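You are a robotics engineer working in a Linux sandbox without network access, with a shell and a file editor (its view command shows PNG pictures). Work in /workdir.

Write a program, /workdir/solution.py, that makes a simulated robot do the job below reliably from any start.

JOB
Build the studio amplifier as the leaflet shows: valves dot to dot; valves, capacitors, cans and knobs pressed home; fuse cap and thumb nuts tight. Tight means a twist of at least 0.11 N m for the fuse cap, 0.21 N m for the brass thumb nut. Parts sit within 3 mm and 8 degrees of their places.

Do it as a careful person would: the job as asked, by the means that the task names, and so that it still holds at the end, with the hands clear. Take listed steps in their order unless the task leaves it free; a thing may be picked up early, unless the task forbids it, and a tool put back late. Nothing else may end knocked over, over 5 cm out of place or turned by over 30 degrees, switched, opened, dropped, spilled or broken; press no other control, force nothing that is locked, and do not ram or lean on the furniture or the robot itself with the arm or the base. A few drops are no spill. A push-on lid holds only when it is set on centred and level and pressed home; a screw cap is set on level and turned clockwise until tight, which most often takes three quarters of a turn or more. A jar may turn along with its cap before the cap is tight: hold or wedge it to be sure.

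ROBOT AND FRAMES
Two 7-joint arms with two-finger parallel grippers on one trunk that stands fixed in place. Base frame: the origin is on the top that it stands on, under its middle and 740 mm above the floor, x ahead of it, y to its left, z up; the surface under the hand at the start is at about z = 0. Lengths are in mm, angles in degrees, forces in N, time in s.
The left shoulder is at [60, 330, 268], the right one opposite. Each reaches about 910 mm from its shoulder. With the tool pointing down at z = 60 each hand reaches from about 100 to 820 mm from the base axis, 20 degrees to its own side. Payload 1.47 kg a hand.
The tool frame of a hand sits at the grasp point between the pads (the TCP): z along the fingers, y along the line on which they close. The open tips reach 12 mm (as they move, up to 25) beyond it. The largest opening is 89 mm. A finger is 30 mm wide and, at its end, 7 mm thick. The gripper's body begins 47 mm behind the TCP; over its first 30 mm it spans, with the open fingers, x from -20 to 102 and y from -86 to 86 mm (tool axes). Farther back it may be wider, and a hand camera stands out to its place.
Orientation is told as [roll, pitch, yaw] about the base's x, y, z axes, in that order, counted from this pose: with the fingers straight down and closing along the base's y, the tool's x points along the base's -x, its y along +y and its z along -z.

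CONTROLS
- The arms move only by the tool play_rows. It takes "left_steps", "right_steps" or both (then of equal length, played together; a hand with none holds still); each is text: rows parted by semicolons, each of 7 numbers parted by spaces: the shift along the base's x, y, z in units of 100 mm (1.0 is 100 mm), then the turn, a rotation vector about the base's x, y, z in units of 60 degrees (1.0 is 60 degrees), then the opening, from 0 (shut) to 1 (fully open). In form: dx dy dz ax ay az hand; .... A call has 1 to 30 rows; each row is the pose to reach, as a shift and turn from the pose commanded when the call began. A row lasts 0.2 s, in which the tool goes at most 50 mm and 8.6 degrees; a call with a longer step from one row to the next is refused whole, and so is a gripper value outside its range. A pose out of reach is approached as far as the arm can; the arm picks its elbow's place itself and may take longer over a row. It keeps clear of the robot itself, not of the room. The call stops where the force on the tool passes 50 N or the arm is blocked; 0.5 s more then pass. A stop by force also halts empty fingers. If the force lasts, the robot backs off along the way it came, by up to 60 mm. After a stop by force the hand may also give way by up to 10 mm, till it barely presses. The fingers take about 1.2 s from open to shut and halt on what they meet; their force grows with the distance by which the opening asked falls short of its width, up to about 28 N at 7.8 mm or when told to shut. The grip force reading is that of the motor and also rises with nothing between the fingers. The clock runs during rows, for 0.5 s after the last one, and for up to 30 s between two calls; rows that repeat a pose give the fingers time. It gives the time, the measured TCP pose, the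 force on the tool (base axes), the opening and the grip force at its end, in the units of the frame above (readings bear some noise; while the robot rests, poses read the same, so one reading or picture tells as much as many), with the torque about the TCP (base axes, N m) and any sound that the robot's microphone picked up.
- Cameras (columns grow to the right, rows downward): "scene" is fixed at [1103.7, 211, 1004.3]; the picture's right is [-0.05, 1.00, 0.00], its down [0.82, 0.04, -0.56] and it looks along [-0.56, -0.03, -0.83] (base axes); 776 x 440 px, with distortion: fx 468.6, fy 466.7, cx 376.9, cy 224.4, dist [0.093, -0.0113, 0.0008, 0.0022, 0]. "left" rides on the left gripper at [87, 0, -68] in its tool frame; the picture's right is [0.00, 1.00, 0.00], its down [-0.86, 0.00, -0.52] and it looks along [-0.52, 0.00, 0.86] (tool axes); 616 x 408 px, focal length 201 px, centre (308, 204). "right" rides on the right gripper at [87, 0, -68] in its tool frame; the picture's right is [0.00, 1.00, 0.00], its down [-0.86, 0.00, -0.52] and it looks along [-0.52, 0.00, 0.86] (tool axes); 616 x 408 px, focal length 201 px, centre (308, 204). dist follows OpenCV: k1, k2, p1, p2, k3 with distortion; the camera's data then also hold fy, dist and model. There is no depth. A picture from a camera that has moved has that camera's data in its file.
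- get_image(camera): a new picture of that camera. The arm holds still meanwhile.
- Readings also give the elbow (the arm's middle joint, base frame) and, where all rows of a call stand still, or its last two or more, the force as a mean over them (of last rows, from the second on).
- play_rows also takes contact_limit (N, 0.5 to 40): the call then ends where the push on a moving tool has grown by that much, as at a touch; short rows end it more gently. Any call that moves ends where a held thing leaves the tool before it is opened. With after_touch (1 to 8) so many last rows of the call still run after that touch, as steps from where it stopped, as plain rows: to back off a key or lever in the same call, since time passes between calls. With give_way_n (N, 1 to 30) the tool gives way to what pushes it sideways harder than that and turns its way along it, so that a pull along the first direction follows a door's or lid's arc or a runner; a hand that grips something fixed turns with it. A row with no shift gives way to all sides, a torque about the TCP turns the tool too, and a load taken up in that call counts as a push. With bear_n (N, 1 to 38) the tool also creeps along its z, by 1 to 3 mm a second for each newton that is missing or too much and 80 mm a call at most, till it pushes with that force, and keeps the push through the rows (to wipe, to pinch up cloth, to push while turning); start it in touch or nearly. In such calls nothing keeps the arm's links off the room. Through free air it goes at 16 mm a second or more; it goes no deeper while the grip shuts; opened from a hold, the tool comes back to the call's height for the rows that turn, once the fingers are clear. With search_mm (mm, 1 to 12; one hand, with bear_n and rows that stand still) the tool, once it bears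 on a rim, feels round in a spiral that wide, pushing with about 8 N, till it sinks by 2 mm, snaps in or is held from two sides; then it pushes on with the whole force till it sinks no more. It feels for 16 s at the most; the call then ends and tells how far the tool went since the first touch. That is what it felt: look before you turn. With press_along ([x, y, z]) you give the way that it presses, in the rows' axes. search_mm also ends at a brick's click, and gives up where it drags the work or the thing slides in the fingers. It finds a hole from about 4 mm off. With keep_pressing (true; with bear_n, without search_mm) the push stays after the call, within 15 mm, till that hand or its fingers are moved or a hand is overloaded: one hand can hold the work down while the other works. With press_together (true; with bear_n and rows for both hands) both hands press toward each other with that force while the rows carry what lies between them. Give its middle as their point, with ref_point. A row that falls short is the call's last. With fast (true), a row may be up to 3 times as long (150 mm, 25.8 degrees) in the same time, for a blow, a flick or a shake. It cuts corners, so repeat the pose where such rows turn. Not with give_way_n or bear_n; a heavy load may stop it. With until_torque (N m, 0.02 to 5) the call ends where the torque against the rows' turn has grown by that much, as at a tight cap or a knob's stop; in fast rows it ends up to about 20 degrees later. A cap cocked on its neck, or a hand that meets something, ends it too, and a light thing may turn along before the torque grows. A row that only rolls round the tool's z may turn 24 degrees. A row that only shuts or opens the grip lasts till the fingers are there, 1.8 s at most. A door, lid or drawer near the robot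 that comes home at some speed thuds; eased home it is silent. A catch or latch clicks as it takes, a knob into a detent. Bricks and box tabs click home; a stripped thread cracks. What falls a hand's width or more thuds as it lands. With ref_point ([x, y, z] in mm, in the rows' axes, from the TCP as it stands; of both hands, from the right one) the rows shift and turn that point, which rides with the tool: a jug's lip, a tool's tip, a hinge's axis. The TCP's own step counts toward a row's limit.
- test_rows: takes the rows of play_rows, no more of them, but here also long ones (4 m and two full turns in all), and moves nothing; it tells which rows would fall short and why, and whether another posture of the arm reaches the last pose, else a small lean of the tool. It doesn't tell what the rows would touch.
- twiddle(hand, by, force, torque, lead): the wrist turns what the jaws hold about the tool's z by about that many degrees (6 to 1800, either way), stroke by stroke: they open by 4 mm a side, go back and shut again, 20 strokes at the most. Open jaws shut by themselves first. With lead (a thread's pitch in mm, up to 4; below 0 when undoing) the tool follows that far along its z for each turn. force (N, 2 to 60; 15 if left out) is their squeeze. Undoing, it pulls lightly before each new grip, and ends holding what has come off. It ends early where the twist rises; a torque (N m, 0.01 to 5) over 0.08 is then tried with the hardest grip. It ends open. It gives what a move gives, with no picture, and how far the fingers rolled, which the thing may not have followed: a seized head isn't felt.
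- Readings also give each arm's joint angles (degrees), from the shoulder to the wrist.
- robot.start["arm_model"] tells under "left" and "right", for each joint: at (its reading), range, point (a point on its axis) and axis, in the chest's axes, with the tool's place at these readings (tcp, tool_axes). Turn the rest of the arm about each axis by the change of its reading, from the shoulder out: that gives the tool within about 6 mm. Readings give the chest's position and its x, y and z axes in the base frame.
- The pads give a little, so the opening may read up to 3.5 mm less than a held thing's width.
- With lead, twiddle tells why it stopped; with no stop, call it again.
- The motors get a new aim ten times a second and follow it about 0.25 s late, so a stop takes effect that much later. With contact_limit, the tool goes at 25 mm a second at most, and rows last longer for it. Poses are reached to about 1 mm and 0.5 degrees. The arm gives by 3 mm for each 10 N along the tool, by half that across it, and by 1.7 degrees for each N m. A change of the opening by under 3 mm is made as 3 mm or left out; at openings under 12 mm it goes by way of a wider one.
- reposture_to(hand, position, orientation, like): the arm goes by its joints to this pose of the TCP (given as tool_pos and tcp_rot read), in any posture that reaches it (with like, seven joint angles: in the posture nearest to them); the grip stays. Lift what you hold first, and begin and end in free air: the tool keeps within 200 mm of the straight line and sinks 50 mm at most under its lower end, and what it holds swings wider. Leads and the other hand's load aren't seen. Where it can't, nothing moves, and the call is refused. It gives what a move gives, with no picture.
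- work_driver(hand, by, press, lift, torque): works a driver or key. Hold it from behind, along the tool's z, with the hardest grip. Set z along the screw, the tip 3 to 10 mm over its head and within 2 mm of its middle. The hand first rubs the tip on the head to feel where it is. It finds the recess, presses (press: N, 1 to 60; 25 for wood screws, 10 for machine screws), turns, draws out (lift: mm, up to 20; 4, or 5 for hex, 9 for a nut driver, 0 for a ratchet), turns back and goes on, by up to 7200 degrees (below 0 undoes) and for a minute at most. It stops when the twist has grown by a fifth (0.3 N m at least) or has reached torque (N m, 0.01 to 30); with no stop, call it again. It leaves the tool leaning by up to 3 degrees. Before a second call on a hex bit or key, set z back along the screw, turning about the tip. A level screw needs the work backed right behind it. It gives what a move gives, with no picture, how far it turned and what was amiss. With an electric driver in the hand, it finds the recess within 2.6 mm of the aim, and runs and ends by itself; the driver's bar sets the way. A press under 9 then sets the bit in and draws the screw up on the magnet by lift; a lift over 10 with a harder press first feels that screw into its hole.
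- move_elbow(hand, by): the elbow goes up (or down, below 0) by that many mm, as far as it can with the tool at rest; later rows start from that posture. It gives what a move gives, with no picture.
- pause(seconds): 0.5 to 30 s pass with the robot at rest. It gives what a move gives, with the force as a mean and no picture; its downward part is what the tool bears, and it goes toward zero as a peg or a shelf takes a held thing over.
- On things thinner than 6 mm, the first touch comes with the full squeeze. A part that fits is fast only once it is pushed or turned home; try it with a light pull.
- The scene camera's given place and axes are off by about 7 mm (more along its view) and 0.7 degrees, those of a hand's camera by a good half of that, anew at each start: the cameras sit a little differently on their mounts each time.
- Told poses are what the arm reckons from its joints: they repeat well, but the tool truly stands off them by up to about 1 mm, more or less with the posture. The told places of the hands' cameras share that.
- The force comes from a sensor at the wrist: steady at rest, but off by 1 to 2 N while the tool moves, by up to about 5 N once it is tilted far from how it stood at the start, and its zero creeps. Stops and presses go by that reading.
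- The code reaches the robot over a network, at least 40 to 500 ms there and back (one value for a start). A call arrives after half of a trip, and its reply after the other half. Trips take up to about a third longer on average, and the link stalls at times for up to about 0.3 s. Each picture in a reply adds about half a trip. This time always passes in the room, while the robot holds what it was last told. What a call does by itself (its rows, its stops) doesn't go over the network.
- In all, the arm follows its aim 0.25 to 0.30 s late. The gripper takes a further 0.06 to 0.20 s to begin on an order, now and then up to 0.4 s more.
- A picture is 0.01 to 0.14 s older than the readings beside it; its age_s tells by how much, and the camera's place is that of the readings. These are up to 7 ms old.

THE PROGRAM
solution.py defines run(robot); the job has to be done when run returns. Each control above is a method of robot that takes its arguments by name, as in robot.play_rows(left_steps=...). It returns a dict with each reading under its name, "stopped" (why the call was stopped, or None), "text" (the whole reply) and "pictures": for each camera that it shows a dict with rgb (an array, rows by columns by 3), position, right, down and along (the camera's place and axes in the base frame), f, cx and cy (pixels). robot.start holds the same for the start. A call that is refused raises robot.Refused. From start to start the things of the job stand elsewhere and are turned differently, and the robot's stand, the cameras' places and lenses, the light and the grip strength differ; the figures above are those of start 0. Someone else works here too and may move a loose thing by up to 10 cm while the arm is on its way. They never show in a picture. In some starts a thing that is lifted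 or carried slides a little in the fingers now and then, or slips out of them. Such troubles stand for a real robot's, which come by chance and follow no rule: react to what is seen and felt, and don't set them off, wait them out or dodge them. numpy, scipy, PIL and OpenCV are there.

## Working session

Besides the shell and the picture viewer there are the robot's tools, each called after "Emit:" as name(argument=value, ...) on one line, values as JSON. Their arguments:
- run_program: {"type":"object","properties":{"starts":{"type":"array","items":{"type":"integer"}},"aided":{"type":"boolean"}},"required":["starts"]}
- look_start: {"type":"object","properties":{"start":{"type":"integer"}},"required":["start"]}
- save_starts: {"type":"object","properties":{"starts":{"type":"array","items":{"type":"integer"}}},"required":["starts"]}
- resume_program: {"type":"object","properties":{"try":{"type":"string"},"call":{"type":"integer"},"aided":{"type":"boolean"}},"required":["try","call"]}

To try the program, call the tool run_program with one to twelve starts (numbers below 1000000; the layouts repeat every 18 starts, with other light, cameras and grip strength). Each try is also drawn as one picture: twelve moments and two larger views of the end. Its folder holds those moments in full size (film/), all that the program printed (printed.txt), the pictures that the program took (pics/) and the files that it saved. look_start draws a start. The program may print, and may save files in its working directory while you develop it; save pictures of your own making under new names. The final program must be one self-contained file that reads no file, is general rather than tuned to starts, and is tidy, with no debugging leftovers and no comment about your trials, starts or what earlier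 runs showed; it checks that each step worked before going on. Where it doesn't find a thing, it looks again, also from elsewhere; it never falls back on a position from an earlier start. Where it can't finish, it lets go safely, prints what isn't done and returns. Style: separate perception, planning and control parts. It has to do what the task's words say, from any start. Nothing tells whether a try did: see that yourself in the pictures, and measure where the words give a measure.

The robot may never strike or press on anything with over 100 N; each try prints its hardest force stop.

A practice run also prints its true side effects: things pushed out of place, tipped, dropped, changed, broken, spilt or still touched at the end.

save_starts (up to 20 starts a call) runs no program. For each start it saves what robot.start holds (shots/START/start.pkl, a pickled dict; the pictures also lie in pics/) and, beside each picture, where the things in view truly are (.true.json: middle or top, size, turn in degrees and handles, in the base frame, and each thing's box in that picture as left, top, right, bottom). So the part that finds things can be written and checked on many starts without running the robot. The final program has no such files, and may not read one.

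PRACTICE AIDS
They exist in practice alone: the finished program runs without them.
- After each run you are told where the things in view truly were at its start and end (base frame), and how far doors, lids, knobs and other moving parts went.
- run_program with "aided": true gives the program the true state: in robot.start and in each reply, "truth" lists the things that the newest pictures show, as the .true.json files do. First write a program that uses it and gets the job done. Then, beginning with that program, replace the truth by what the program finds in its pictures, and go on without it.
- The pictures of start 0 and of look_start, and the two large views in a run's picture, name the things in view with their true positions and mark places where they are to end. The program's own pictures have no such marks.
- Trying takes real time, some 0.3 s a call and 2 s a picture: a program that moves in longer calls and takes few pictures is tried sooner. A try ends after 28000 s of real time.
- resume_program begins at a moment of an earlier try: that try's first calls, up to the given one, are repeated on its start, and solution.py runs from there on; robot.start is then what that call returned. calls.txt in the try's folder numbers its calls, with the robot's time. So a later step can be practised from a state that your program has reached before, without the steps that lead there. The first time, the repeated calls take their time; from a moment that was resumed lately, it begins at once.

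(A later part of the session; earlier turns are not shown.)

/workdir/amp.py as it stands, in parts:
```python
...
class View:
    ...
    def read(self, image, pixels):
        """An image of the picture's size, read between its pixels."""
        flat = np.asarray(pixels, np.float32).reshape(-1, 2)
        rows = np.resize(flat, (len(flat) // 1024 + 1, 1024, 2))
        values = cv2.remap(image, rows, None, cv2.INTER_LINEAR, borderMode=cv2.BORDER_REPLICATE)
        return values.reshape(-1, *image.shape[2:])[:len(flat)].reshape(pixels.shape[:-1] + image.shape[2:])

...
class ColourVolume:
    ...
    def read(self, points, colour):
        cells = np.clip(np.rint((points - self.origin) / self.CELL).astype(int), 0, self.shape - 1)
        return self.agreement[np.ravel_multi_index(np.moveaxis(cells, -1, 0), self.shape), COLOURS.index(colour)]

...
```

```bash
cd /workdir; sleep 200; cat o1.txt o2.txt
```

```text
0 t1082 calls475 pics100 short0 [5, 5] [5, 5] knoR1 knoR2 knoR2 [60, 270] capR2 driR1 shiR1 recR2 outR1 [290, 290] [270, 270]
1 t1104 calls488 pics103 short0 [5, 5] [5, 5] knoR1 knoR1 knoR3 [60, 270] capR1 capR1 driR1 shiR1 recR3 outR1 [300, 290] [260, 260]
2 t1036 calls459 pics97 short0 [5, 5] [5, 5] knoR2 knoR2 knoR2 [10, 270] capR1 capR1 driR1 driR1 shiR1 recR2 outR1 [290, 290] [270, 270]
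3 t1130 calls492 pics109 short0 [5, 5] [5, 5] knoR2 knoR1 knoR3 [10, 270] capR2 driR1 shiR1 recR4 outR1 [300, 290] [280, 280]
4 t1186 calls512 pics115 short0 [5, 5] [5, 5] knoR1 knoR1 knoR2 [10, 270] capR2 capR2 driR1 driR2 shiR1 recR3 outR1 [300, 300] [270, 270]
5 t1082 calls474 pics103 short0 [5, 5] [5, 5] knoR1 knoR2 knoR1 [10, 270] capR1 capR3 driR1 driR1 recR2 valR1 [290, 290] [280, 290]
6 t1108 calls489 pics103 short1 [5, 5] [5, 5] knoR1 knoR2 knoR2 [10, 270] capR1 capR1 driR3 shiR1 recR3 outR1 valR1 [300, 300] [300, 290]
7 t1150 calls503 pics105 short0 [5, 5] [5, 5] knoR1 knoR2 knoR2 [10, 270] capR3 driR1 shiR1 recR2 outR1 [300, 300] [300, 290]
8 t1087 calls474 pics102 short1 [5, 5] [5, 5] knoR1 knoR2 knoR3 [60, 270] capR1 driR2 shiR1 recR1 outR1 [300, 300] [300, 280]
9 t1139 calls503 pics106 short0 [5, 5] [5, 5] knoR1 knoR2 knoR2 [60, 270] capR1 driR1 driR1 shiR1 recR2 outR1 [290, 290] [260, 260]
10 t1089 calls480 pics103 short0 [5, 5] [5, 5] knoR1 knoR2 knoR2 [10, 270] capR2 driR1 shiR1 recR3 outR1 [290, 290] [290, 280]
11 t1087 calls482 pics99 short0 [5, 5] [5, 5] knoR2 knoR2 knoR2 [10, 270] capR1 capR1 driR2 shiR1 recR3 outR2 [290, 290] [260, 260]
12 t1179 calls505 pics111 short0 [5, 5] [5, 5] knoR1 knoR2 knoR2 [60, 270] capR1 driR3 driR1 shiR2 recR3 outR1 valR1 [300, 300] [270, 270]
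13 t1217 calls525 pics114 short0 [5, 5] [5, 5] knoR1 knoR1 knoR3 [10, 270] capR4 driR3 driR1 shiR1 recR1 outR1 [290, 290] [270, 270]
14 t1055 calls475 pics97 short0 [5, 5] [5, 5] knoR1 knoR1 knoR3 [10, 270] capR1 capR1 shiR1 shiR1 recR2 outR1 [290, 290] [270, 280] thuR1
15 t1076 calls480 pics99 short0 [5, 5] [5, 5] knoR1 knoR2 knoR2 [10, 270] capR1 capR1 driR2 recR3 outR2 [300, 300] thuR1 [290, 290]
```

```bash
cd /workdir; sleep 20; tail -n2 o1.txt o2.txt; cat amp.py devhook.py > solution.py; python -c "import ast;ast.parse(open('solution.py').read())"; cp -r src src_012
```

```text
==> o1.txt <==
7 t1150 calls503 pics105 short0 [5, 5] [5, 5] knoR1 knoR2 knoR2 [10, 270] capR3 driR1 shiR1 recR2 outR1 [300, 300] [300, 290]
8 t1087 calls474 pics102 short1 [5, 5] [5, 5] knoR1 knoR2 knoR3 [60, 270] capR1 driR2 shiR1 recR1 outR1 [300, 300] [300, 280]

==> o2.txt <==
15 t1076 calls480 pics99 short0 [5, 5] [5, 5] knoR1 knoR2 knoR2 [10, 270] capR1 capR1 driR2 recR3 outR2 [300, 300] thuR1 [290, 290]
16 t1121 calls488 pics103 short0 [5, 5] [5, 5] knoR1 knoR1 knoR3 [80, 240] capR2 capR1 driR1 driR2 shiR1 shiR1 recR2 outR1 outR1 [300, 300] [270, 270] thuR1
```

Emit:
run_program(starts=[66,67,68,69,70,71,72,73,74,75,76,77], aided=false)

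```text
start 66: the program ran to its end; ended at 1377 s after 748 calls; force stops 0; side effects: none; picture: runs/012_start66/film.png
truly, at the start (base frame, mm): amplifier chassis middle [400.0, 138.0, 92.0], turned 45.0 degrees; cartridge fuse middle [792.0, 366.0, 24.0], turned 44.0 degrees; valve guard middle [625.0, 415.0, 31.0], turned 44.0 degrees; can capacitor middle [276.0, -189.0, 50.0], turned 43.0 degrees; can capacitor middle [179.0, -142.0, 50.0], turned 43.0 degrees; driver valve middle [221.0, -240.0, 46.0], turned 43.0 degrees; driver valve middle [372.0, -236.0, 14.0], turned -132.0 degrees; rectifier valve middle [82.0, 66.0, 18.0], turned 45.0 degrees; output valve middle [245.0, -81.0, 65.0], turned 43.0 degrees; output valve middle [96.0, -83.0, 65.0], turned 43.0 degrees; fluted knob middle [715.0, 194.0, 29.0], turned 44.0 degrees; fluted knob middle [758.0, 236.0, 29.0], turned 44.0 degrees; fluted knob middle [801.0, 278.0, 29.0], turned 44.0 degrees; shield can middle [636.0, 318.0, 57.0], turned 44.0 degrees; shield can middle [707.0, 388.0, 57.0], turned 44.0 degrees; fuse cap middle [844.0, 320.0, 33.0], turned 44.0 degrees
truly, at the end (base frame, mm): amplifier chassis middle [400.0, 138.0, 92.0], turned 45.0 degrees; valve guard middle [400.0, 138.0, 160.0], turned 44.0 degrees; can capacitor middle [375.0, 210.0, 80.0], turned 45.0 degrees; can capacitor middle [335.0, 170.0, 80.0], turned 45.0 degrees; rectifier valve middle [356.0, 94.0, 90.0], turned 45.0 degrees; output valve middle [443.0, 181.0, 95.0], turned 45.0 degrees; output valve middle [399.0, 138.0, 95.0], turned 45.0 degrees; fluted knob middle [442.0, 84.0, 62.0], turned 45.0 degrees; fluted knob middle [476.0, 118.0, 62.0], turned 44.0 degrees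; fluted knob middle [510.0, 152.0, 62.0], turned 44.0 degrees; shield can middle [398.0, 40.0, 87.0], turned 45.0 degrees; shield can middle [352.0, -6.0, 87.0], turned 45.0 degrees; fuse cap middle [547.0, 189.0, 81.0], turned 128.0 degrees; brass thumb nut middle [329.0, 67.0, 178.0], turned -92.0 degrees; brass thumb nut middle [470.0, 209.0, 178.0], turned -71.0 degrees; amplifier leaflet middle [406.0, 544.0, 133.0], turned 64.0 degrees
The amplifier is built.

start 67: the program ran to its end; ended at 2256 s after 1268 calls; force stops 0; side effects: none; picture: runs/012_start67/film.png
truly, at the start (base frame, mm): amplifier chassis middle [400.0, 138.0, 92.0], turned 45.0 degrees; cartridge fuse middle [751.0, 195.0, 19.0], turned -171.0 degrees; valve guard middle [570.0, 467.0, 31.0], turned 47.0 degrees; can capacitor middle [374.0, -183.0, 16.0], turned -53.0 degrees; can capacitor middle [173.0, -147.0, 50.0], turned 47.0 degrees; driver valve middle [222.0, -241.0, 46.0], turned 47.0 degrees; driver valve middle [267.0, -282.0, 40.0], turned 171.0 degrees; rectifier valve middle [216.0, 54.0, 51.0], turned 137.0 degrees; output valve middle [234.0, -81.0, 65.0], turned 47.0 degrees; output valve middle [86.0, -94.0, 65.0], turned 47.0 degrees; fluted knob middle [671.0, 250.0, 29.0], turned 47.0 degrees; fluted knob middle [712.0, 294.0, 29.0], turned 47.0 degrees; fluted knob middle [753.0, 338.0, 29.0], turned 47.0 degrees; shield can middle [585.0, 371.0, 57.0], turned 47.0 degrees; shield can middle [654.0, 444.0, 57.0], turned 47.0 degrees; fuse cap middle [794.0, 382.0, 33.0], turned 47.0 degrees
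truly, at the end (base frame, mm): amplifier chassis middle [400.0, 138.0, 92.0], turned 45.0 degrees; valve guard middle [570.0, 467.0, 31.0], turned 47.0 degrees; can capacitor middle [376.0, 210.0, 80.0], turned 45.0 degrees; can capacitor middle [336.0, 170.0, 80.0], turned 45.0 degrees; driver valve middle [399.0, 40.0, 76.0], turned 45.0 degrees; rectifier valve middle [215.0, 53.0, 51.0], turned 137.0 degrees; output valve middle [234.0, -81.0, 65.0], turned 47.0 degrees; output valve middle [86.0, -94.0, 65.0], turned 47.0 degrees; fluted knob middle [442.0, 84.0, 62.0], turned 44.0 degrees; fluted knob middle [476.0, 118.0, 62.0], turned 45.0 degrees; fluted knob middle [510.0, 152.0, 62.0], turned 46.0 degrees; shield can middle [352.0, -6.0, 87.0], turned 45.0 degrees; shield can middle [562.0, 248.0, 21.0], turned 43.0 degrees; fuse cap middle [547.0, 189.0, 81.0], turned 36.0 degrees; brass thumb nut middle [635.0, 311.0, 28.0], turned 47.0 degrees; brass thumb nut middle [686.0, 366.0, 28.0], turned 47.0 degrees
Setback: the capacitor slipped out of the fingers.
Setback: the shield can slipped out of the fingers.
Setback: no shield can can be got at.
Setback: no shield can can be got at.
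Setback: no shield can can be got at.
Setback: no shield can can be got at.
Setback: no shield can can be got at.
Not done: shield can, rectifier valve, output valve, output valve, valve guard, thumb nut, thumb nut.

start 68: the program ran to its end; ended at 2602 s after 1430 calls; force stops 0; side effects: none; picture: runs/012_start68/film.png
truly, at the start (base frame, mm): amplifier chassis middle [400.0, 138.0, 92.0], turned 45.0 degrees; cartridge fuse middle [741.0, 419.0, 24.0], turned 58.0 degrees; valve guard middle [567.0, 429.0, 31.0], turned 58.0 degrees; can capacitor middle [278.0, -185.0, 50.0], turned 46.0 degrees; can capacitor middle [178.0, -144.0, 50.0], turned 46.0 degrees; driver valve middle [317.0, -235.0, 40.0], turned 16.0 degrees; driver valve middle [372.0, -188.0, 40.0], turned 47.0 degrees; rectifier valve middle [91.0, 78.0, 54.0], turned 20.0 degrees; output valve middle [241.0, -80.0, 65.0], turned 46.0 degrees; output valve middle [92.0, -89.0, 65.0], turned 46.0 degrees; fluted knob middle [706.0, 234.0, 29.0], turned 58.0 degrees; fluted knob middle [739.0, 285.0, 29.0], turned 58.0 degrees; fluted knob middle [771.0, 335.0, 29.0], turned 58.0 degrees; shield can middle [600.0, 337.0, 57.0], turned 58.0 degrees; shield can middle [653.0, 421.0, 57.0], turned 58.0 degrees; fuse cap middle [803.0, 386.0, 33.0], turned 58.0 degrees
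truly, at the end (base frame, mm): amplifier chassis middle [400.0, 138.0, 92.0], turned 45.0 degrees; valve guard middle [567.0, 429.0, 31.0], turned 58.0 degrees; can capacitor middle [375.0, 210.0, 80.0], turned 45.0 degrees; can capacitor middle [336.0, 170.0, 81.0], turned 45.0 degrees; rectifier valve middle [356.0, 94.0, 90.0], turned 45.0 degrees; output valve middle [141.0, 65.0, 28.0], turned 31.0 degrees; output valve middle [443.0, 181.0, 95.0], turned 45.0 degrees; fluted knob middle [476.0, 118.0, 62.0], turned 45.0 degrees; fluted knob middle [510.0, 152.0, 62.0], turned 46.0 degrees; fluted knob middle [442.0, 84.0, 62.0], turned 46.0 degrees; shield can middle [352.0, -6.0, 87.0], turned 51.0 degrees; shield can middle [398.0, 40.0, 87.0], turned 46.0 degrees; fuse cap middle [547.0, 189.0, 81.0], turned 50.0 degrees; brass thumb nut middle [660.0, 287.0, 28.0], turned 58.0 degrees; brass thumb nut middle [700.0, 351.0, 28.0], turned 58.0 degrees; valve stand middle [206.0, -115.0, 10.0], turned 46.0 degrees
Setback: the output valve finds no way in.
Setback: the output valve was not where it had been seen.
Setback: no output valve can be got at.
Setback: no output valve can be got at.
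Setback: no output valve can be got at.
Setback: no output valve can be got at.
time cap

start 69: the program ran to its end; ended at 1203 s after 724 calls; force stops 0; side effects: none; picture: runs/012_start69/film.png
truly, at the start (base frame, mm): amplifier chassis middle [400.0, 138.0, 92.0], turned 45.0 degrees; cartridge fuse middle [761.0, 356.0, 24.0], turned 34.0 degrees; valve guard middle [605.0, 434.0, 31.0], turned 34.0 degrees; can capacitor middle [279.0, -187.0, 50.0], turned 45.0 degrees; can capacitor middle [180.0, -145.0, 50.0], turned 45.0 degrees; driver valve middle [226.0, -240.0, 46.0], turned 45.0 degrees; driver valve middle [332.0, -134.0, 46.0], turned 45.0 degrees; rectifier valve middle [147.0, 136.0, 54.0], turned 163.0 degrees; output valve middle [244.0, -81.0, 65.0], turned 45.0 degrees; output valve middle [339.0, -215.0, 59.0], turned 152.0 degrees; fluted knob middle [655.0, 200.0, 29.0], turned 34.0 degrees; fluted knob middle [704.0, 234.0, 29.0], turned 34.0 degrees; fluted knob middle [754.0, 267.0, 29.0], turned 34.0 degrees; shield can middle [598.0, 337.0, 57.0], turned 34.0 degrees; shield can middle [681.0, 393.0, 57.0], turned 34.0 degrees; fuse cap middle [804.0, 301.0, 33.0], turned 34.0 degrees
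truly, at the end (base frame, mm): amplifier chassis middle [400.0, 138.0, 92.0], turned 45.0 degrees; valve guard middle [399.0, 137.0, 160.0], turned 45.0 degrees; can capacitor middle [375.0, 210.0, 80.0], turned 45.0 degrees; can capacitor middle [335.0, 170.0, 80.0], turned 45.0 degrees; rectifier valve middle [356.0, 94.0, 90.0], turned 45.0 degrees; output valve middle [443.0, 181.0, 95.0], turned 45.0 degrees; output valve middle [399.0, 137.0, 95.0], turned 45.0 degrees; fluted knob middle [510.0, 152.0, 62.0], turned 45.0 degrees; fluted knob middle [442.0, 84.0, 62.0], turned 45.0 degrees; fluted knob middle [476.0, 118.0, 62.0], turned 45.0 degrees; shield can middle [352.0, -6.0, 87.0], turned 46.0 degrees; shield can middle [398.0, 40.0, 87.0], turned 45.0 degrees; fuse cap middle [547.0, 189.0, 81.0], turned 24.0 degrees; brass thumb nut middle [470.0, 208.0, 178.0], turned -101.0 degrees; brass thumb nut middle [329.0, 67.0, 178.0], turned 69.0 degrees; amplifier leaflet middle [443.0, 587.0, 133.0], turned 49.0 degrees
The amplifier is built.

start 70: the program ran to its end; ended at 1379 s after 740 calls; force stops 0; side effects: none; picture: runs/012_start70/film.png
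truly, at the start (base frame, mm): amplifier chassis middle [433.0, 139.0, 92.0], turned -35.0 degrees; cartridge fuse middle [797.0, 365.0, 24.0], turned 32.0 degrees; valve guard middle [645.0, 449.0, 31.0], turned 32.0 degrees; can capacitor middle [279.0, -187.0, 50.0], turned 45.0 degrees; can capacitor middle [180.0, -145.0, 50.0], turned 45.0 degrees; driver valve middle [347.0, -213.0, 40.0], turned -61.0 degrees; driver valve middle [420.0, -80.0, 14.0], turned -52.0 degrees; rectifier valve middle [140.0, 91.0, 54.0], turned -40.0 degrees; output valve middle [244.0, -81.0, 65.0], turned 45.0 degrees; output valve middle [95.0, -88.0, 65.0], turned 45.0 degrees; fluted knob middle [686.0, 213.0, 29.0], turned 32.0 degrees; fluted knob middle [737.0, 245.0, 29.0], turned 32.0 degrees; fluted knob middle [788.0, 277.0, 29.0], turned 32.0 degrees; shield can middle [635.0, 352.0, 57.0], turned 32.0 degrees; shield can middle [719.0, 405.0, 57.0], turned 32.0 degrees; fuse cap middle [839.0, 309.0, 33.0], turned 32.0 degrees
truly, at the end (base frame, mm): amplifier chassis middle [433.0, 138.0, 92.0], turned -35.0 degrees; valve guard middle [433.0, 138.0, 160.0], turned -35.0 degrees; can capacitor middle [500.0, 175.0, 80.0], turned -35.0 degrees; can capacitor middle [453.0, 207.0, 80.0], turned -35.0 degrees; driver valve middle [283.0, 159.0, 76.0], turned -35.0 degrees; driver valve middle [337.0, 122.0, 76.0], turned -35.0 degrees; rectifier valve middle [382.0, 174.0, 90.0], turned -35.0 degrees; output valve middle [484.0, 103.0, 95.0], turned -35.0 degrees; output valve middle [432.0, 139.0, 95.0], turned -35.0 degrees; fluted knob middle [467.0, 33.0, 62.0], turned -36.0 degrees; fluted knob middle [388.0, 87.0, 62.0], turned -34.0 degrees; fluted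 knob middle [427.0, 60.0, 62.0], turned -34.0 degrees; shield can middle [283.0, 159.0, 87.0], turned -34.0 degrees; shield can middle [337.0, 122.0, 87.0], turned -36.0 degrees; fuse cap middle [509.0, 3.0, 81.0], turned 69.0 degrees; brass thumb nut middle [515.0, 82.0, 178.0], turned -146.0 degrees
Setback: there is no room to put the driver valve in as it is held.
Setback: there is no clear way for the hand.
The amplifier is built.

start 71: the program ran to its end; ended at 1415 s after 730 calls; force stops 0; side effects: none; picture: runs/012_start71/film.png
truly, at the start (base frame, mm): amplifier chassis middle [400.0, 138.0, 92.0], turned 45.0 degrees; cartridge fuse middle [780.0, 380.0, 24.0], turned 34.0 degrees; valve guard middle [624.0, 458.0, 31.0], turned 34.0 degrees; can capacitor middle [314.0, -274.0, 16.0], turned 46.0 degrees; can capacitor middle [182.0, -125.0, 50.0], turned 42.0 degrees; driver valve middle [223.0, -222.0, 46.0], turned 42.0 degrees; driver valve middle [387.0, -161.0, 40.0], turned 171.0 degrees; rectifier valve middle [167.0, -3.0, 60.0], turned 42.0 degrees; output valve middle [249.0, -64.0, 65.0], turned 42.0 degrees; output valve middle [100.0, -64.0, 65.0], turned 42.0 degrees; fluted knob middle [674.0, 224.0, 29.0], turned 34.0 degrees; fluted knob middle [724.0, 258.0, 29.0], turned 34.0 degrees; fluted knob middle [773.0, 291.0, 29.0], turned 34.0 degrees; shield can middle [617.0, 361.0, 57.0], turned 34.0 degrees; shield can middle [700.0, 417.0, 57.0], turned 34.0 degrees; fuse cap middle [823.0, 325.0, 33.0], turned 34.0 degrees
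truly, at the end (base frame, mm): amplifier chassis middle [399.0, 138.0, 92.0], turned 45.0 degrees; valve guard middle [400.0, 138.0, 160.0], turned 45.0 degrees; can capacitor middle [375.0, 210.0, 80.0], turned 45.0 degrees; can capacitor middle [336.0, 170.0, 80.0], turned 45.0 degrees; rectifier valve middle [356.0, 94.0, 90.0], turned 45.0 degrees; output valve middle [443.0, 182.0, 95.0], turned 45.0 degrees; output valve middle [399.0, 138.0, 95.0], turned 45.0 degrees; fluted knob middle [442.0, 84.0, 62.0], turned 45.0 degrees; fluted knob middle [476.0, 118.0, 62.0], turned 45.0 degrees; fluted knob middle [510.0, 152.0, 62.0], turned 45.0 degrees; shield can middle [398.0, 40.0, 87.0], turned 46.0 degrees; shield can middle [352.0, -6.0, 87.0], turned 45.0 degrees; fuse cap middle [547.0, 189.0, 81.0], turned 107.0 degrees; brass thumb nut middle [329.0, 67.0, 178.0], turned -157.0 degrees; brass thumb nut middle [470.0, 209.0, 178.0], turned 156.0 degrees; amplifier leaflet middle [346.0, 578.0, 133.0], turned 39.0 degrees
Setback: the arm falls short.
Setback: the fingers missed the thumb nut.
The amplifier is built.

start 72: the program ran to its end; ended at 1177 s after 669 calls; force stops 0; side effects: none; picture: runs/012_start72/film.png
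truly, at the start (base frame, mm): amplifier chassis middle [400.0, 138.0, 92.0], turned 45.0 degrees; cartridge fuse middle [774.0, 350.0, 24.0], turned 37.0 degrees; valve guard middle [615.0, 420.0, 31.0], turned 37.0 degrees; can capacitor middle [251.0, -193.0, 50.0], turned 42.0 degrees; can capacitor middle [155.0, -146.0, 50.0], turned 42.0 degrees; driver valve middle [318.0, -242.0, 40.0], turned -63.0 degrees; driver valve middle [366.0, -188.0, 40.0], turned 150.0 degrees; rectifier valve middle [92.0, 63.0, 54.0], turned 133.0 degrees; output valve middle [222.0, -85.0, 65.0], turned 42.0 degrees; output valve middle [73.0, -85.0, 65.0], turned 42.0 degrees; fluted knob middle [677.0, 189.0, 29.0], turned 37.0 degrees; fluted knob middle [725.0, 225.0, 29.0], turned 37.0 degrees; fluted knob middle [772.0, 261.0, 29.0], turned 37.0 degrees; shield can middle [613.0, 323.0, 57.0], turned 37.0 degrees; shield can middle [693.0, 383.0, 57.0], turned 37.0 degrees; fuse cap middle [820.0, 298.0, 33.0], turned 37.0 degrees
truly, at the end (base frame, mm): amplifier chassis middle [400.0, 138.0, 92.0], turned 45.0 degrees; valve guard middle [400.0, 139.0, 160.0], turned 45.0 degrees; can capacitor middle [336.0, 170.0, 80.0], turned 45.0 degrees; can capacitor middle [375.0, 209.0, 81.0], turned 45.0 degrees; rectifier valve middle [356.0, 94.0, 90.0], turned 45.0 degrees; output valve middle [443.0, 181.0, 95.0], turned 45.0 degrees; output valve middle [399.0, 137.0, 95.0], turned 45.0 degrees; fluted knob middle [442.0, 84.0, 62.0], turned 46.0 degrees; fluted knob middle [476.0, 118.0, 62.0], turned 45.0 degrees; fluted knob middle [510.0, 152.0, 62.0], turned 45.0 degrees; shield can middle [352.0, -6.0, 87.0], turned 45.0 degrees; shield can middle [398.0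, 40.0, 87.0], turned 45.0 degrees; fuse cap middle [547.0, 189.0, 81.0], turned 110.0 degrees; brass thumb nut middle [470.0, 208.0, 178.0], turned 149.0 degrees; brass thumb nut middle [329.0, 67.0, 178.0], turned 106.0 degrees; amplifier leaflet middle [449.0, 616.0, 133.0], turned 37.0 degrees
The amplifier is built.

start 73: the program ran to its end; ended at 1301 s after 729 calls; force stops 0; side effects: none; picture: runs/012_start73/film.png
truly, at the start (base frame, mm): amplifier chassis middle [414.0, 121.0, 92.0], turned 51.0 degrees; cartridge fuse middle [784.0, 372.0, 24.0], turned 37.0 degrees; valve guard middle [624.0, 442.0, 31.0], turned 37.0 degrees; can capacitor middle [409.0, -207.0, 16.0], turned -133.0 degrees; can capacitor middle [175.0, -146.0, 50.0], turned 44.0 degrees; driver valve middle [327.0, -232.0, 40.0], turned 72.0 degrees; driver valve middle [279.0, -269.0, 40.0], turned 30.0 degrees; rectifier valve middle [156.0, 132.0, 54.0], turned -87.0 degrees; output valve middle [239.0, -83.0, 65.0], turned 44.0 degrees; output valve middle [90.0, -89.0, 65.0], turned 44.0 degrees; fluted knob middle [686.0, 211.0, 29.0], turned 37.0 degrees; fluted knob middle [734.0, 247.0, 29.0], turned 37.0 degrees; fluted knob middle [782.0, 283.0, 29.0], turned 37.0 degrees; shield can middle [623.0, 345.0, 57.0], turned 37.0 degrees; shield can middle [703.0, 405.0, 57.0], turned 37.0 degrees; fuse cap middle [830.0, 319.0, 33.0], turned 37.0 degrees
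truly, at the end (base frame, mm): amplifier chassis middle [414.0, 121.0, 92.0], turned 51.0 degrees; valve guard middle [414.0, 122.0, 160.0], turned 50.0 degrees; can capacitor middle [382.0, 190.0, 80.0], turned -129.0 degrees; can capacitor middle [347.0, 146.0, 80.0], turned 51.0 degrees; rectifier valve middle [375.0, 73.0, 90.0], turned 51.0 degrees; output valve middle [453.0, 169.0, 95.0], turned 51.0 degrees; output valve middle [414.0, 121.0, 95.0], turned 51.0 degrees; fluted knob middle [522.0, 146.0, 62.0], turned 51.0 degrees; fluted knob middle [492.0, 109.0, 62.0], turned 51.0 degrees; fluted knob middle [461.0, 72.0, 62.0], turned 51.0 degrees; shield can middle [422.0, 24.0, 87.0], turned 51.0 degrees; shield can middle [382.0, -27.0, 87.0], turned 51.0 degrees; fuse cap middle [555.0, 187.0, 81.0], turned 125.0 degrees; brass thumb nut middle [477.0, 199.0, 178.0], turned -149.0 degrees; brass thumb nut middle [351.0, 43.0, 178.0], turned 9.0 degrees; amplifier leaflet middle [437.0, 591.0, 133.0], turned 29.0 degrees
Setback: the thumb nut slipped out of the fingers.
The amplifier is built.

start 74: the program ran to its end; ended at 755 s after 363 calls; force stops 0; side effects: none; picture: runs/012_start74/film.png
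truly, at the start (base frame, mm): amplifier chassis middle [400.0, 138.0, 92.0], turned 45.0 degrees; cartridge fuse middle [809.0, 255.0, 19.0], turned 51.0 degrees; valve guard middle [591.0, 456.0, 31.0], turned 38.0 degrees; can capacitor middle [279.0, -187.0, 50.0], turned 45.0 degrees; can capacitor middle [180.0, -145.0, 50.0], turned 45.0 degrees; driver valve middle [287.0, -261.0, 40.0], turned 143.0 degrees; driver valve middle [332.0, -217.0, 40.0], turned 90.0 degrees; rectifier valve middle [130.0, 77.0, 54.0], turned -34.0 degrees; output valve middle [244.0, -81.0, 65.0], turned 45.0 degrees; output valve middle [95.0, -88.0, 65.0], turned 45.0 degrees; fluted knob middle [656.0, 226.0, 29.0], turned 38.0 degrees; fluted knob middle [703.0, 263.0, 29.0], turned 38.0 degrees; fluted knob middle [750.0, 300.0, 29.0], turned 38.0 degrees; shield can middle [590.0, 359.0, 57.0], turned 38.0 degrees; shield can middle [669.0, 420.0, 57.0], turned 38.0 degrees; fuse cap middle [798.0, 336.0, 33.0], turned 38.0 degrees
truly, at the end (base frame, mm): amplifier chassis middle [400.0, 138.0, 92.0], turned 45.0 degrees; valve guard middle [591.0, 456.0, 31.0], turned 38.0 degrees; can capacitor middle [322.0, -52.0, 16.0], turned -137.0 degrees; can capacitor middle [335.0, 170.0, 80.0], turned 45.0 degrees; driver valve middle [287.0, -261.0, 40.0], turned 143.0 degrees; driver valve middle [332.0, -217.0, 40.0], turned 90.0 degrees; rectifier valve middle [130.0, 77.0, 54.0], turned -34.0 degrees; output valve middle [244.0, -81.0, 65.0], turned 45.0 degrees; output valve middle [95.0, -88.0, 65.0], turned 45.0 degrees; fluted knob middle [442.0, 84.0, 62.0], turned 45.0 degrees; fluted knob middle [476.0, 118.0, 62.0], turned 45.0 degrees; fluted knob middle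 [510.0, 152.0, 62.0], turned 46.0 degrees; shield can middle [590.0, 359.0, 57.0], turned 38.0 degrees; shield can middle [669.0, 420.0, 57.0], turned 38.0 degrees; fuse cap middle [547.0, 189.0, 81.0], turned 18.0 degrees; brass thumb nut middle [630.0, 292.0, 28.0], turned 38.0 degrees
Setback: the fingers missed the knob.
Setback: the capacitor slipped out of the fingers.
Setback: the capacitor slipped out of the fingers.
Setback: no capacitor can be got at.
Setback: no capacitor can be got at.
Setback: no capacitor can be got at.
Not done: capacitor, driver valve, driver valve, shield can, shield can, rectifier valve, output valve, output valve, valve guard, thumb nut, thumb nut.

start 75: the program ran to its end; ended at 1818 s after 855 calls; force stops 0; side effects: none; picture: runs/012_start75/film.png
truly, at the start (base frame, mm): amplifier chassis middle [400.0, 138.0, 92.0], turned 45.0 degrees; cartridge fuse middle [730.0, 402.0, 24.0], turned 54.0 degrees; valve guard middle [557.0, 423.0, 31.0], turned 54.0 degrees; can capacitor middle [322.0, -278.0, 16.0], turned -134.0 degrees; can capacitor middle [177.0, -139.0, 50.0], turned 44.0 degrees; driver valve middle [398.0, -79.0, 14.0], turned -52.0 degrees; driver valve middle [349.0, -204.0, 40.0], turned 14.0 degrees; rectifier valve middle [114.0, 91.0, 54.0], turned 116.0 degrees; output valve middle [242.0, -76.0, 65.0], turned 44.0 degrees; output valve middle [94.0, -80.0, 65.0], turned 44.0 degrees; fluted knob middle [683.0, 219.0, 29.0], turned 54.0 degrees; fluted knob middle [718.0, 268.0, 29.0], turned 54.0 degrees; fluted knob middle [754.0, 316.0, 29.0], turned 54.0 degrees; shield can middle [583.0, 329.0, 57.0], turned 54.0 degrees; shield can middle [642.0, 410.0, 57.0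], turned 54.0 degrees; fuse cap middle [789.0, 365.0, 33.0], turned 54.0 degrees
truly, at the end (base frame, mm): amplifier chassis middle [400.0, 138.0, 92.0], turned 45.0 degrees; valve guard middle [399.0, 139.0, 168.0], turned 44.0 degrees; can capacitor middle [375.0, 210.0, 80.0], turned -135.0 degrees; can capacitor middle [336.0, 170.0, 80.0], turned 45.0 degrees; rectifier valve middle [356.0, 94.0, 90.0], turned 45.0 degrees; output valve middle [443.0, 181.0, 95.0], turned 45.0 degrees; output valve middle [399.0, 138.0, 95.0], turned 45.0 degrees; fluted knob middle [442.0, 84.0, 62.0], turned 44.0 degrees; fluted knob middle [476.0, 118.0, 62.0], turned 44.0 degrees; fluted knob middle [510.0, 152.0, 62.0], turned 45.0 degrees; shield can middle [398.0, 40.0, 87.0], turned 46.0 degrees; shield can middle [352.0, -6.0, 87.0], turned 44.0 degrees; fuse cap middle [547.0, 189.0, 81.0], turned 44.0 degrees; brass thumb nut middle [517.0, 362.0, 28.0], turned 120.0 degrees; brass thumb nut middle [470.0, 209.0, 179.0], turned -131.0 degrees; amplifier leaflet middle [431.0, 634.0, 133.0], turned 37.0 degrees
Setback: the driver valve was not where it had been seen.
Setback: the thumb nut finds no way in.
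Setback: the thumb nut finds no way in.
Setback: the thumb nut finds no way in.
Setback: the thumb nut finds no way in.
Setback: the thumb nut finds no way in.
Not done: thumb nut.

start 76: the program ran to its end; ended at 1375 s after 825 calls; force stops 0; side effects: none; picture: runs/012_start76/film.png
truly, at the start (base frame, mm): amplifier chassis middle [400.0, 138.0, 92.0], turned 45.0 degrees; cartridge fuse middle [708.0, 161.0, 19.0], turned 56.0 degrees; valve guard middle [549.0, 424.0, 31.0], turned 47.0 degrees; can capacitor middle [370.0, -178.0, 16.0], turned 134.0 degrees; can capacitor middle [166.0, -159.0, 50.0], turned 45.0 degrees; driver valve middle [326.0, -76.0, 40.0], turned -146.0 degrees; driver valve middle [443.0, -92.0, 14.0], turned -33.0 degrees; rectifier valve middle [90.0, 69.0, 18.0], turned 47.0 degrees; output valve middle [230.0, -96.0, 65.0], turned 45.0 degrees; output valve middle [81.0, -103.0, 65.0], turned 45.0 degrees; fluted knob middle [650.0, 207.0, 29.0], turned 47.0 degrees; fluted knob middle [691.0, 251.0, 29.0], turned 47.0 degrees; fluted knob middle [732.0, 295.0, 29.0], turned 47.0 degrees; shield can middle [565.0, 327.0, 57.0], turned 47.0 degrees; shield can middle [633.0, 401.0, 57.0], turned 47.0 degrees; fuse cap middle [773.0, 339.0, 33.0], turned 47.0 degrees
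truly, at the end (base frame, mm): amplifier chassis middle [400.0, 138.0, 92.0], turned 45.0 degrees; valve guard middle [400.0, 139.0, 160.0], turned 45.0 degrees; can capacitor middle [375.0, 210.0, 80.0], turned 45.0 degrees; can capacitor middle [336.0, 170.0, 81.0], turned 45.0 degrees; rectifier valve middle [356.0, 94.0, 90.0], turned 45.0 degrees; output valve middle [443.0, 182.0, 95.0], turned 45.0 degrees; output valve middle [399.0, 138.0, 95.0], turned 45.0 degrees; fluted knob middle [442.0, 84.0, 62.0], turned 44.0 degrees; fluted knob middle [510.0, 152.0, 62.0], turned 45.0 degrees; fluted knob middle [476.0, 118.0, 62.0], turned 46.0 degrees; shield can middle [398.0, 40.0, 87.0], turned 46.0 degrees; shield can middle [352.0, -6.0, 87.0], turned 45.0 degrees; fuse cap middle [547.0, 189.0, 81.0], turned 33.0 degrees; brass thumb nut middle [470.0, 209.0, 178.0], turned -151.0 degrees; brass thumb nut middle [329.0, 67.0, 178.0], turned -170.0 degrees; amplifier leaflet middle [321.0, 573.0, 133.0], turned 36.0 degrees
The amplifier is built.

start 77: the program ran to its end; ended at 1438 s after 790 calls; force stops 0; side effects: none; picture: runs/012_start77/film.png
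truly, at the start (base frame, mm): amplifier chassis middle [400.0, 138.0, 92.0], turned 45.0 degrees; cartridge fuse middle [735.0, 396.0, 24.0], turned 43.0 degrees; valve guard middle [569.0, 449.0, 31.0], turned 43.0 degrees; can capacitor middle [310.0, -249.0, 16.0], turned -49.0 degrees; can capacitor middle [164.0, -132.0, 50.0], turned 41.0 degrees; driver valve middle [372.0, -182.0, 40.0], turned 51.0 degrees; driver valve middle [316.0, -133.0, 46.0], turned 41.0 degrees; rectifier valve middle [100.0, 80.0, 54.0], turned 77.0 degrees; output valve middle [232.0, -73.0, 65.0], turned 41.0 degrees; fluted knob middle [655.0, 225.0, 29.0], turned 43.0 degrees; fluted knob middle [699.0, 266.0, 29.0], turned 43.0 degrees; fluted knob middle [743.0, 307.0, 29.0], turned 43.0 degrees; shield can middle [578.0, 352.0, 57.0], turned 43.0 degrees; shield can middle [651.0, 420.0, 57.0], turned 43.0 degrees; fuse cap middle [787.0, 348.0, 33.0], turned 43.0 degrees; brass thumb nut middle [623.0, 289.0, 28.0], turned 43.0 degrees
truly, at the end (base frame, mm): amplifier chassis middle [400.0, 138.0, 92.0], turned 45.0 degrees; valve guard middle [400.0, 138.0, 160.0], turned 45.0 degrees; can capacitor middle [375.0, 209.0, 80.0], turned 45.0 degrees; can capacitor middle [336.0, 170.0, 80.0], turned 45.0 degrees; rectifier valve middle [356.0, 94.0, 90.0], turned 45.0 degrees; output valve middle [443.0, 181.0, 95.0], turned 45.0 degrees; output valve middle [400.0, 138.0, 95.0], turned 45.0 degrees; fluted knob middle [442.0, 84.0, 62.0], turned 45.0 degrees; fluted knob middle [510.0, 152.0, 62.0], turned 46.0 degrees; fluted knob middle [476.0, 118.0, 62.0], turned 45.0 degrees; shield can middle [352.0, -6.0, 87.0], turned 45.0 degrees; shield can middle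 [398.0, 40.0, 87.0], turned 46.0 degrees; fuse cap middle [547.0, 188.0, 81.0], turned 45.0 degrees; brass thumb nut middle [470.0, 208.0, 178.0], turned 169.0 degrees; brass thumb nut middle [329.0, 67.0, 178.0], turned 163.0 degrees; amplifier leaflet middle [397.0, 604.0, 133.0], turned 34.0 degrees
Setback: the capacitor slipped out of the fingers.
Setback: the fingers missed the capacitor.
The amplifier is built.
```

```bash
cd /workdir; cat lg.sh; for s in 67 73 74 77; do echo "=== $s"; grep -n -B7 "slipped" runs/012_start$s/log.txt | cut -c1-260; done
```

```text
#!/bin/bash
# lg.sh RUN FROMPATTERN NLINES : log without travel and pictures
grep -v ' fast p\|^  pic' runs/$1/log.txt | grep -A${3:-40} -m${4:-1} -- "$2" | sed -e 's/  */ /g; s/\[ /[/g; s/ \]/]/g; s/\. / /g; s/\.\]/]/g; s/, /,/g; s/-0\.0\([],]\)/0\1/g; s/0\.0\([],]\)/0\1/g; s/stopped in row/row/; s/the [a-z]* tool went since the first touch/went/; s/it sank and bears again,or is held from two sides/SANK/; s/the torque grew by the amount asked/TORQUE/' | cut -c1-${5:-190}
=== 67
364-  pic p062_r_overcapacitor.pkl call283
365-CONFIRM capacitor True 0.68 at[ 307.7 -120.5   36.3  -88.3   89.5] mark -
366-  #284 t537 r play1  p[ 309.7 -196.6  121. ] h-88.7 l29.4 F[ 0.1  0.  -0.6] T[0.06, -0.02, 0.03] w46.8
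367-  #285 t541 r play14 conta=6 p[ 309.6 -196.6   51.3] h-88.6 l29.5 F[ 0.  -0.2 -0.6] T[0.09, -0.03, 0.03] w46.8
368-  #286 t542 r play1  p[ 309.4 -196.7   51.3] h-88.6 l29.4 F[ 0.2 -0.4 -0.6] T[0.1, -0.03, 0.03] w31.6
369-  #287 t544 r play6  p[ 309.1 -196.8  136.2] h-88.7 l29.4 F[-0.1  0.  -0.5] T[0.09, -0.03, 0.02] w0.0 foot121.1 ['stopped in row 6: the held thing left the tool']
370-  #288 t545 r play1  p[ 309.1 -196.8  136.3] h-88.6 l29.4 F[-0.1  0.1 -0.7] T[0.07, -0.04, 0.02] w0.0 foot121.2
371:!! Setback: the capacitor slipped out of the fingers.
--
562-  #435 t830 l play15 conta=6 p[654.2 444.2  82.9] h-262.9 l0.1 F[0.2 0.9 0.7] T[-0.13, 0.03, 0.0] w57.6
563-  #436 t831 l play1  p[654.  445.2  84.2] h-262.9 l0.1 F[0.1 0.8 0.6] T[-0.12, 0.0, 0.0] w57.6
564-  #437 t832 l play1  p[655.2 445.2  83.3] h-262.9 l0.4 F[0.2 0.5 0.5] T[-0.07, 0.03, 0.01] w57.6
565-  #438 t834 l play1  p[655.2 445.2  83.4] h-262.9 l0.4 F[0.4 0.7 0.6] T[-0.1, 0.04, 0.01] w40.8
566-  #439 t836 l play6  p[654.8 444.5 168.2] h-262.9 l0.4 F[0.1 0.6 0.1] T[-0.09, 0.01, 0.01] w40.8 foot104.7
567-  #440 t839 l play20 fast p[592.3 217.2 261.3] h-264.0 l0.1 F[0.4 0.8 0.8] T[-0.12, 0.06, 0.01] w0.0 foot197.8 q[  1  14  12  95  -3  72 -70] ['heard: thud', 'stopped in row 10: the held thing left the tool']
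568-  #441 t840 l play1  p[592.3 217.3 261.2] h-264.0 l0.1 F[0.2 0.8 0.7] T[-0.12, 0.03, 0.01] w0.0 foot197.7
569:!! Setback: the shield can slipped out of the fingers.
=== 73
766-  pic p107_l_overthumbnut.pkl call608
767-CONFIRM thumb nut True 0.56 at[ 721.2  324.5   20.  -143.     0. ] mark -
768-  #609 t1098 l play1  p[721.4 323.8 120. ] h-73.1 l0.3 F[-0.2  0.3  0.5] T[-0.04, -0.03, -0.01] w43.2
769-  #610 t1101 l play15 conta=6 p[721.5 324.8  49.6] h-73.1 l0.2 F[-0.1  0.5  0.6] T[-0.08, -0.01, 0.0] w43.2
770-  #611 t1103 l play1  p[721.2 324.7  49.4] h-72.8 l0.1 F[-0.2  0.4  0.4] T[-0.06, -0.04, 0.0] w28.1
771-  #612 t1104 l play6  p[721.3 324.4 134.9] h-72.8 l0.1 F[-0.4  0.3  0.4] T[-0.05, -0.06, 0.0] w0.0 foot105.2 ['stopped in row 6: the held thing left the tool']
772-  #613 t1105 l play1  p[721.3 324.3 134.8] h-72.8 l0.1 F[-0.3  0.3  0.3] T[-0.05, -0.03, -0.01] w0.0 foot105.1
773:!! Setback: the thumb nut slipped out of the fingers.
=== 74
361-CONFIRM capacitor True 0.66 at[ 279.8 -187.5    7.    44.6    0. ] mark -
362-  #280 t518 r play1  p[ 280.2 -187.   153.6] h-125.1 l0.2 F[-0.1  0.2  0.8] T[-0.03, -0.02, 0.0] w46.8
363-  #281 t522 r play15 conta=6 p[ 279.9 -187.5   83.8] h-125.6 l0.3 F[-0.2 -0.1  0.6] T[0.02, -0.03, 0.01] w46.8
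364-  #282 t523 r play1  p[ 279.7 -187.7   83.5] h-125.6 l0.3 F[-0.1 -0.1  1.2] T[0.02, 0.02, 0.01] w31.6
365-  #283 t525 r play6  p[ 279.8 -188.   169.5] h-125.6 l0.3 F[-0.2  0.  -0.2] T[0.0, -0.02, -0.01] w31.6 foot93.0
366-  #284 t529 r play16 fast p[380.6 157.5 273.2] h-125.6 l0.2 F[-0.2  0.1  0.6] T[-0.01, -0.04, 0.01] w0.0 foot196.7 q[56 21  0 82  0 77  2] ['heard: thud', 'stopped in row 14: the held thing left the tool']
367-  #285 t530 r play1  p[380.5 157.3 273. ] h-125.6 l0.3 F[0.  0.1 0.6] T[0.0, -0.02, 0.01] w0.0 foot196.5
368:!! Setback: the capacitor slipped out of the fingers.
--
403-  #313 t619 r play1  p[411.7 157.4 160.5] h79.8 l10.1 F[ 0.  -0.5  0.7] T[0.08, -0.02, -0.01] w46.8
404-  #314 t622 r play14 conta=6 p[400.  160.   91.9] h79.7 l10.2 F[-0.1 -0.5  0.6] T[0.07, -0.03, 0.0] w46.8
405-  #315 t624 r play1  p[400.2 160.2  92.4] h79.7 l10.1 F[ 0.  -0.6  0.8] T[0.06, -0.04, 0.0] w31.2
406-  #316 t626 r play6  p[400.6 159.7 177.5] h79.8 l10.1 F[ 0.1 -0.5 -0.5] T[0.09, 0.01, -0.02] w31.2 foot151.8
407-  #317 t629 r play11 fast p[397.7   5.6 230.1] h-140.1 l9.9 F[ 0.   0.  -0.5] T[0.0, 0.01, -0.01] w31.2 foot203.2 q[ 47   2   2 115 -11  64  14]
408-  #318 t632 r play12 fast p[ 353.1 -128.5  149.7] h-0.5 l10.0 F[ 0.3 -0.4  0.5] T[0.04, 0.05, 0.01] w0.0 foot121.6 q[  62  -23  -32  152   -5   42 -145] ['heard: thud', 'stopped in row 12: the held thing left the tool']
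409-  #319 t633 r play1  p[ 353.2 -128.4  149.6] h-0.5 l10.0 F[ 0.  -0.4  0.5] T[0.05, 0.01, 0.0] w0.0 foot121.5
410:!! Setback: the capacitor slipped out of the fingers.
=== 77
324-  pic p056_r_overcapacitor.pkl call250
325-CONFIRM capacitor True 0.51 at[ 342.4 -221.5   18.8   38.9   92. ] mark -
326-  #251 t476 r play1  p[ 301.3 -299.9  104.5] h-138.6 l36.9 F[-0.6 -1.1  0. ] T[0.13, -0.07, -0.01] w46.7
327-  #252 t480 r play14 conta=6 p[ 284.9 -282.3   39.1] h-138.6 l37.2 F[-0.9 -1.  -0.1] T[0.11, -0.1, -0.04] w46.7
328-  #253 t481 r play1  p[ 284.7 -281.8   39.6] h-138.5 l37.3 F[-0.9 -0.9  0.6] T[0.1, -0.07, -0.02] w31.9
329-  #254 t483 r play6  p[ 285.3 -282.2  107.1] h-138.6 l37.2 F[-0.6 -1.5  0.2] T[0.15, -0.07, -0.01] w0.0 foot86.8 ['stopped in row 5: the held thing left the tool']
330-  #255 t484 r play1  p[ 285.3 -282.3  107. ] h-138.5 l37.3 F[-0.6 -1.2  0. ] T[0.14, -0.08, -0.01] w0.0 foot86.8
331:!! Setback: the capacitor slipped out of the fingers.
```

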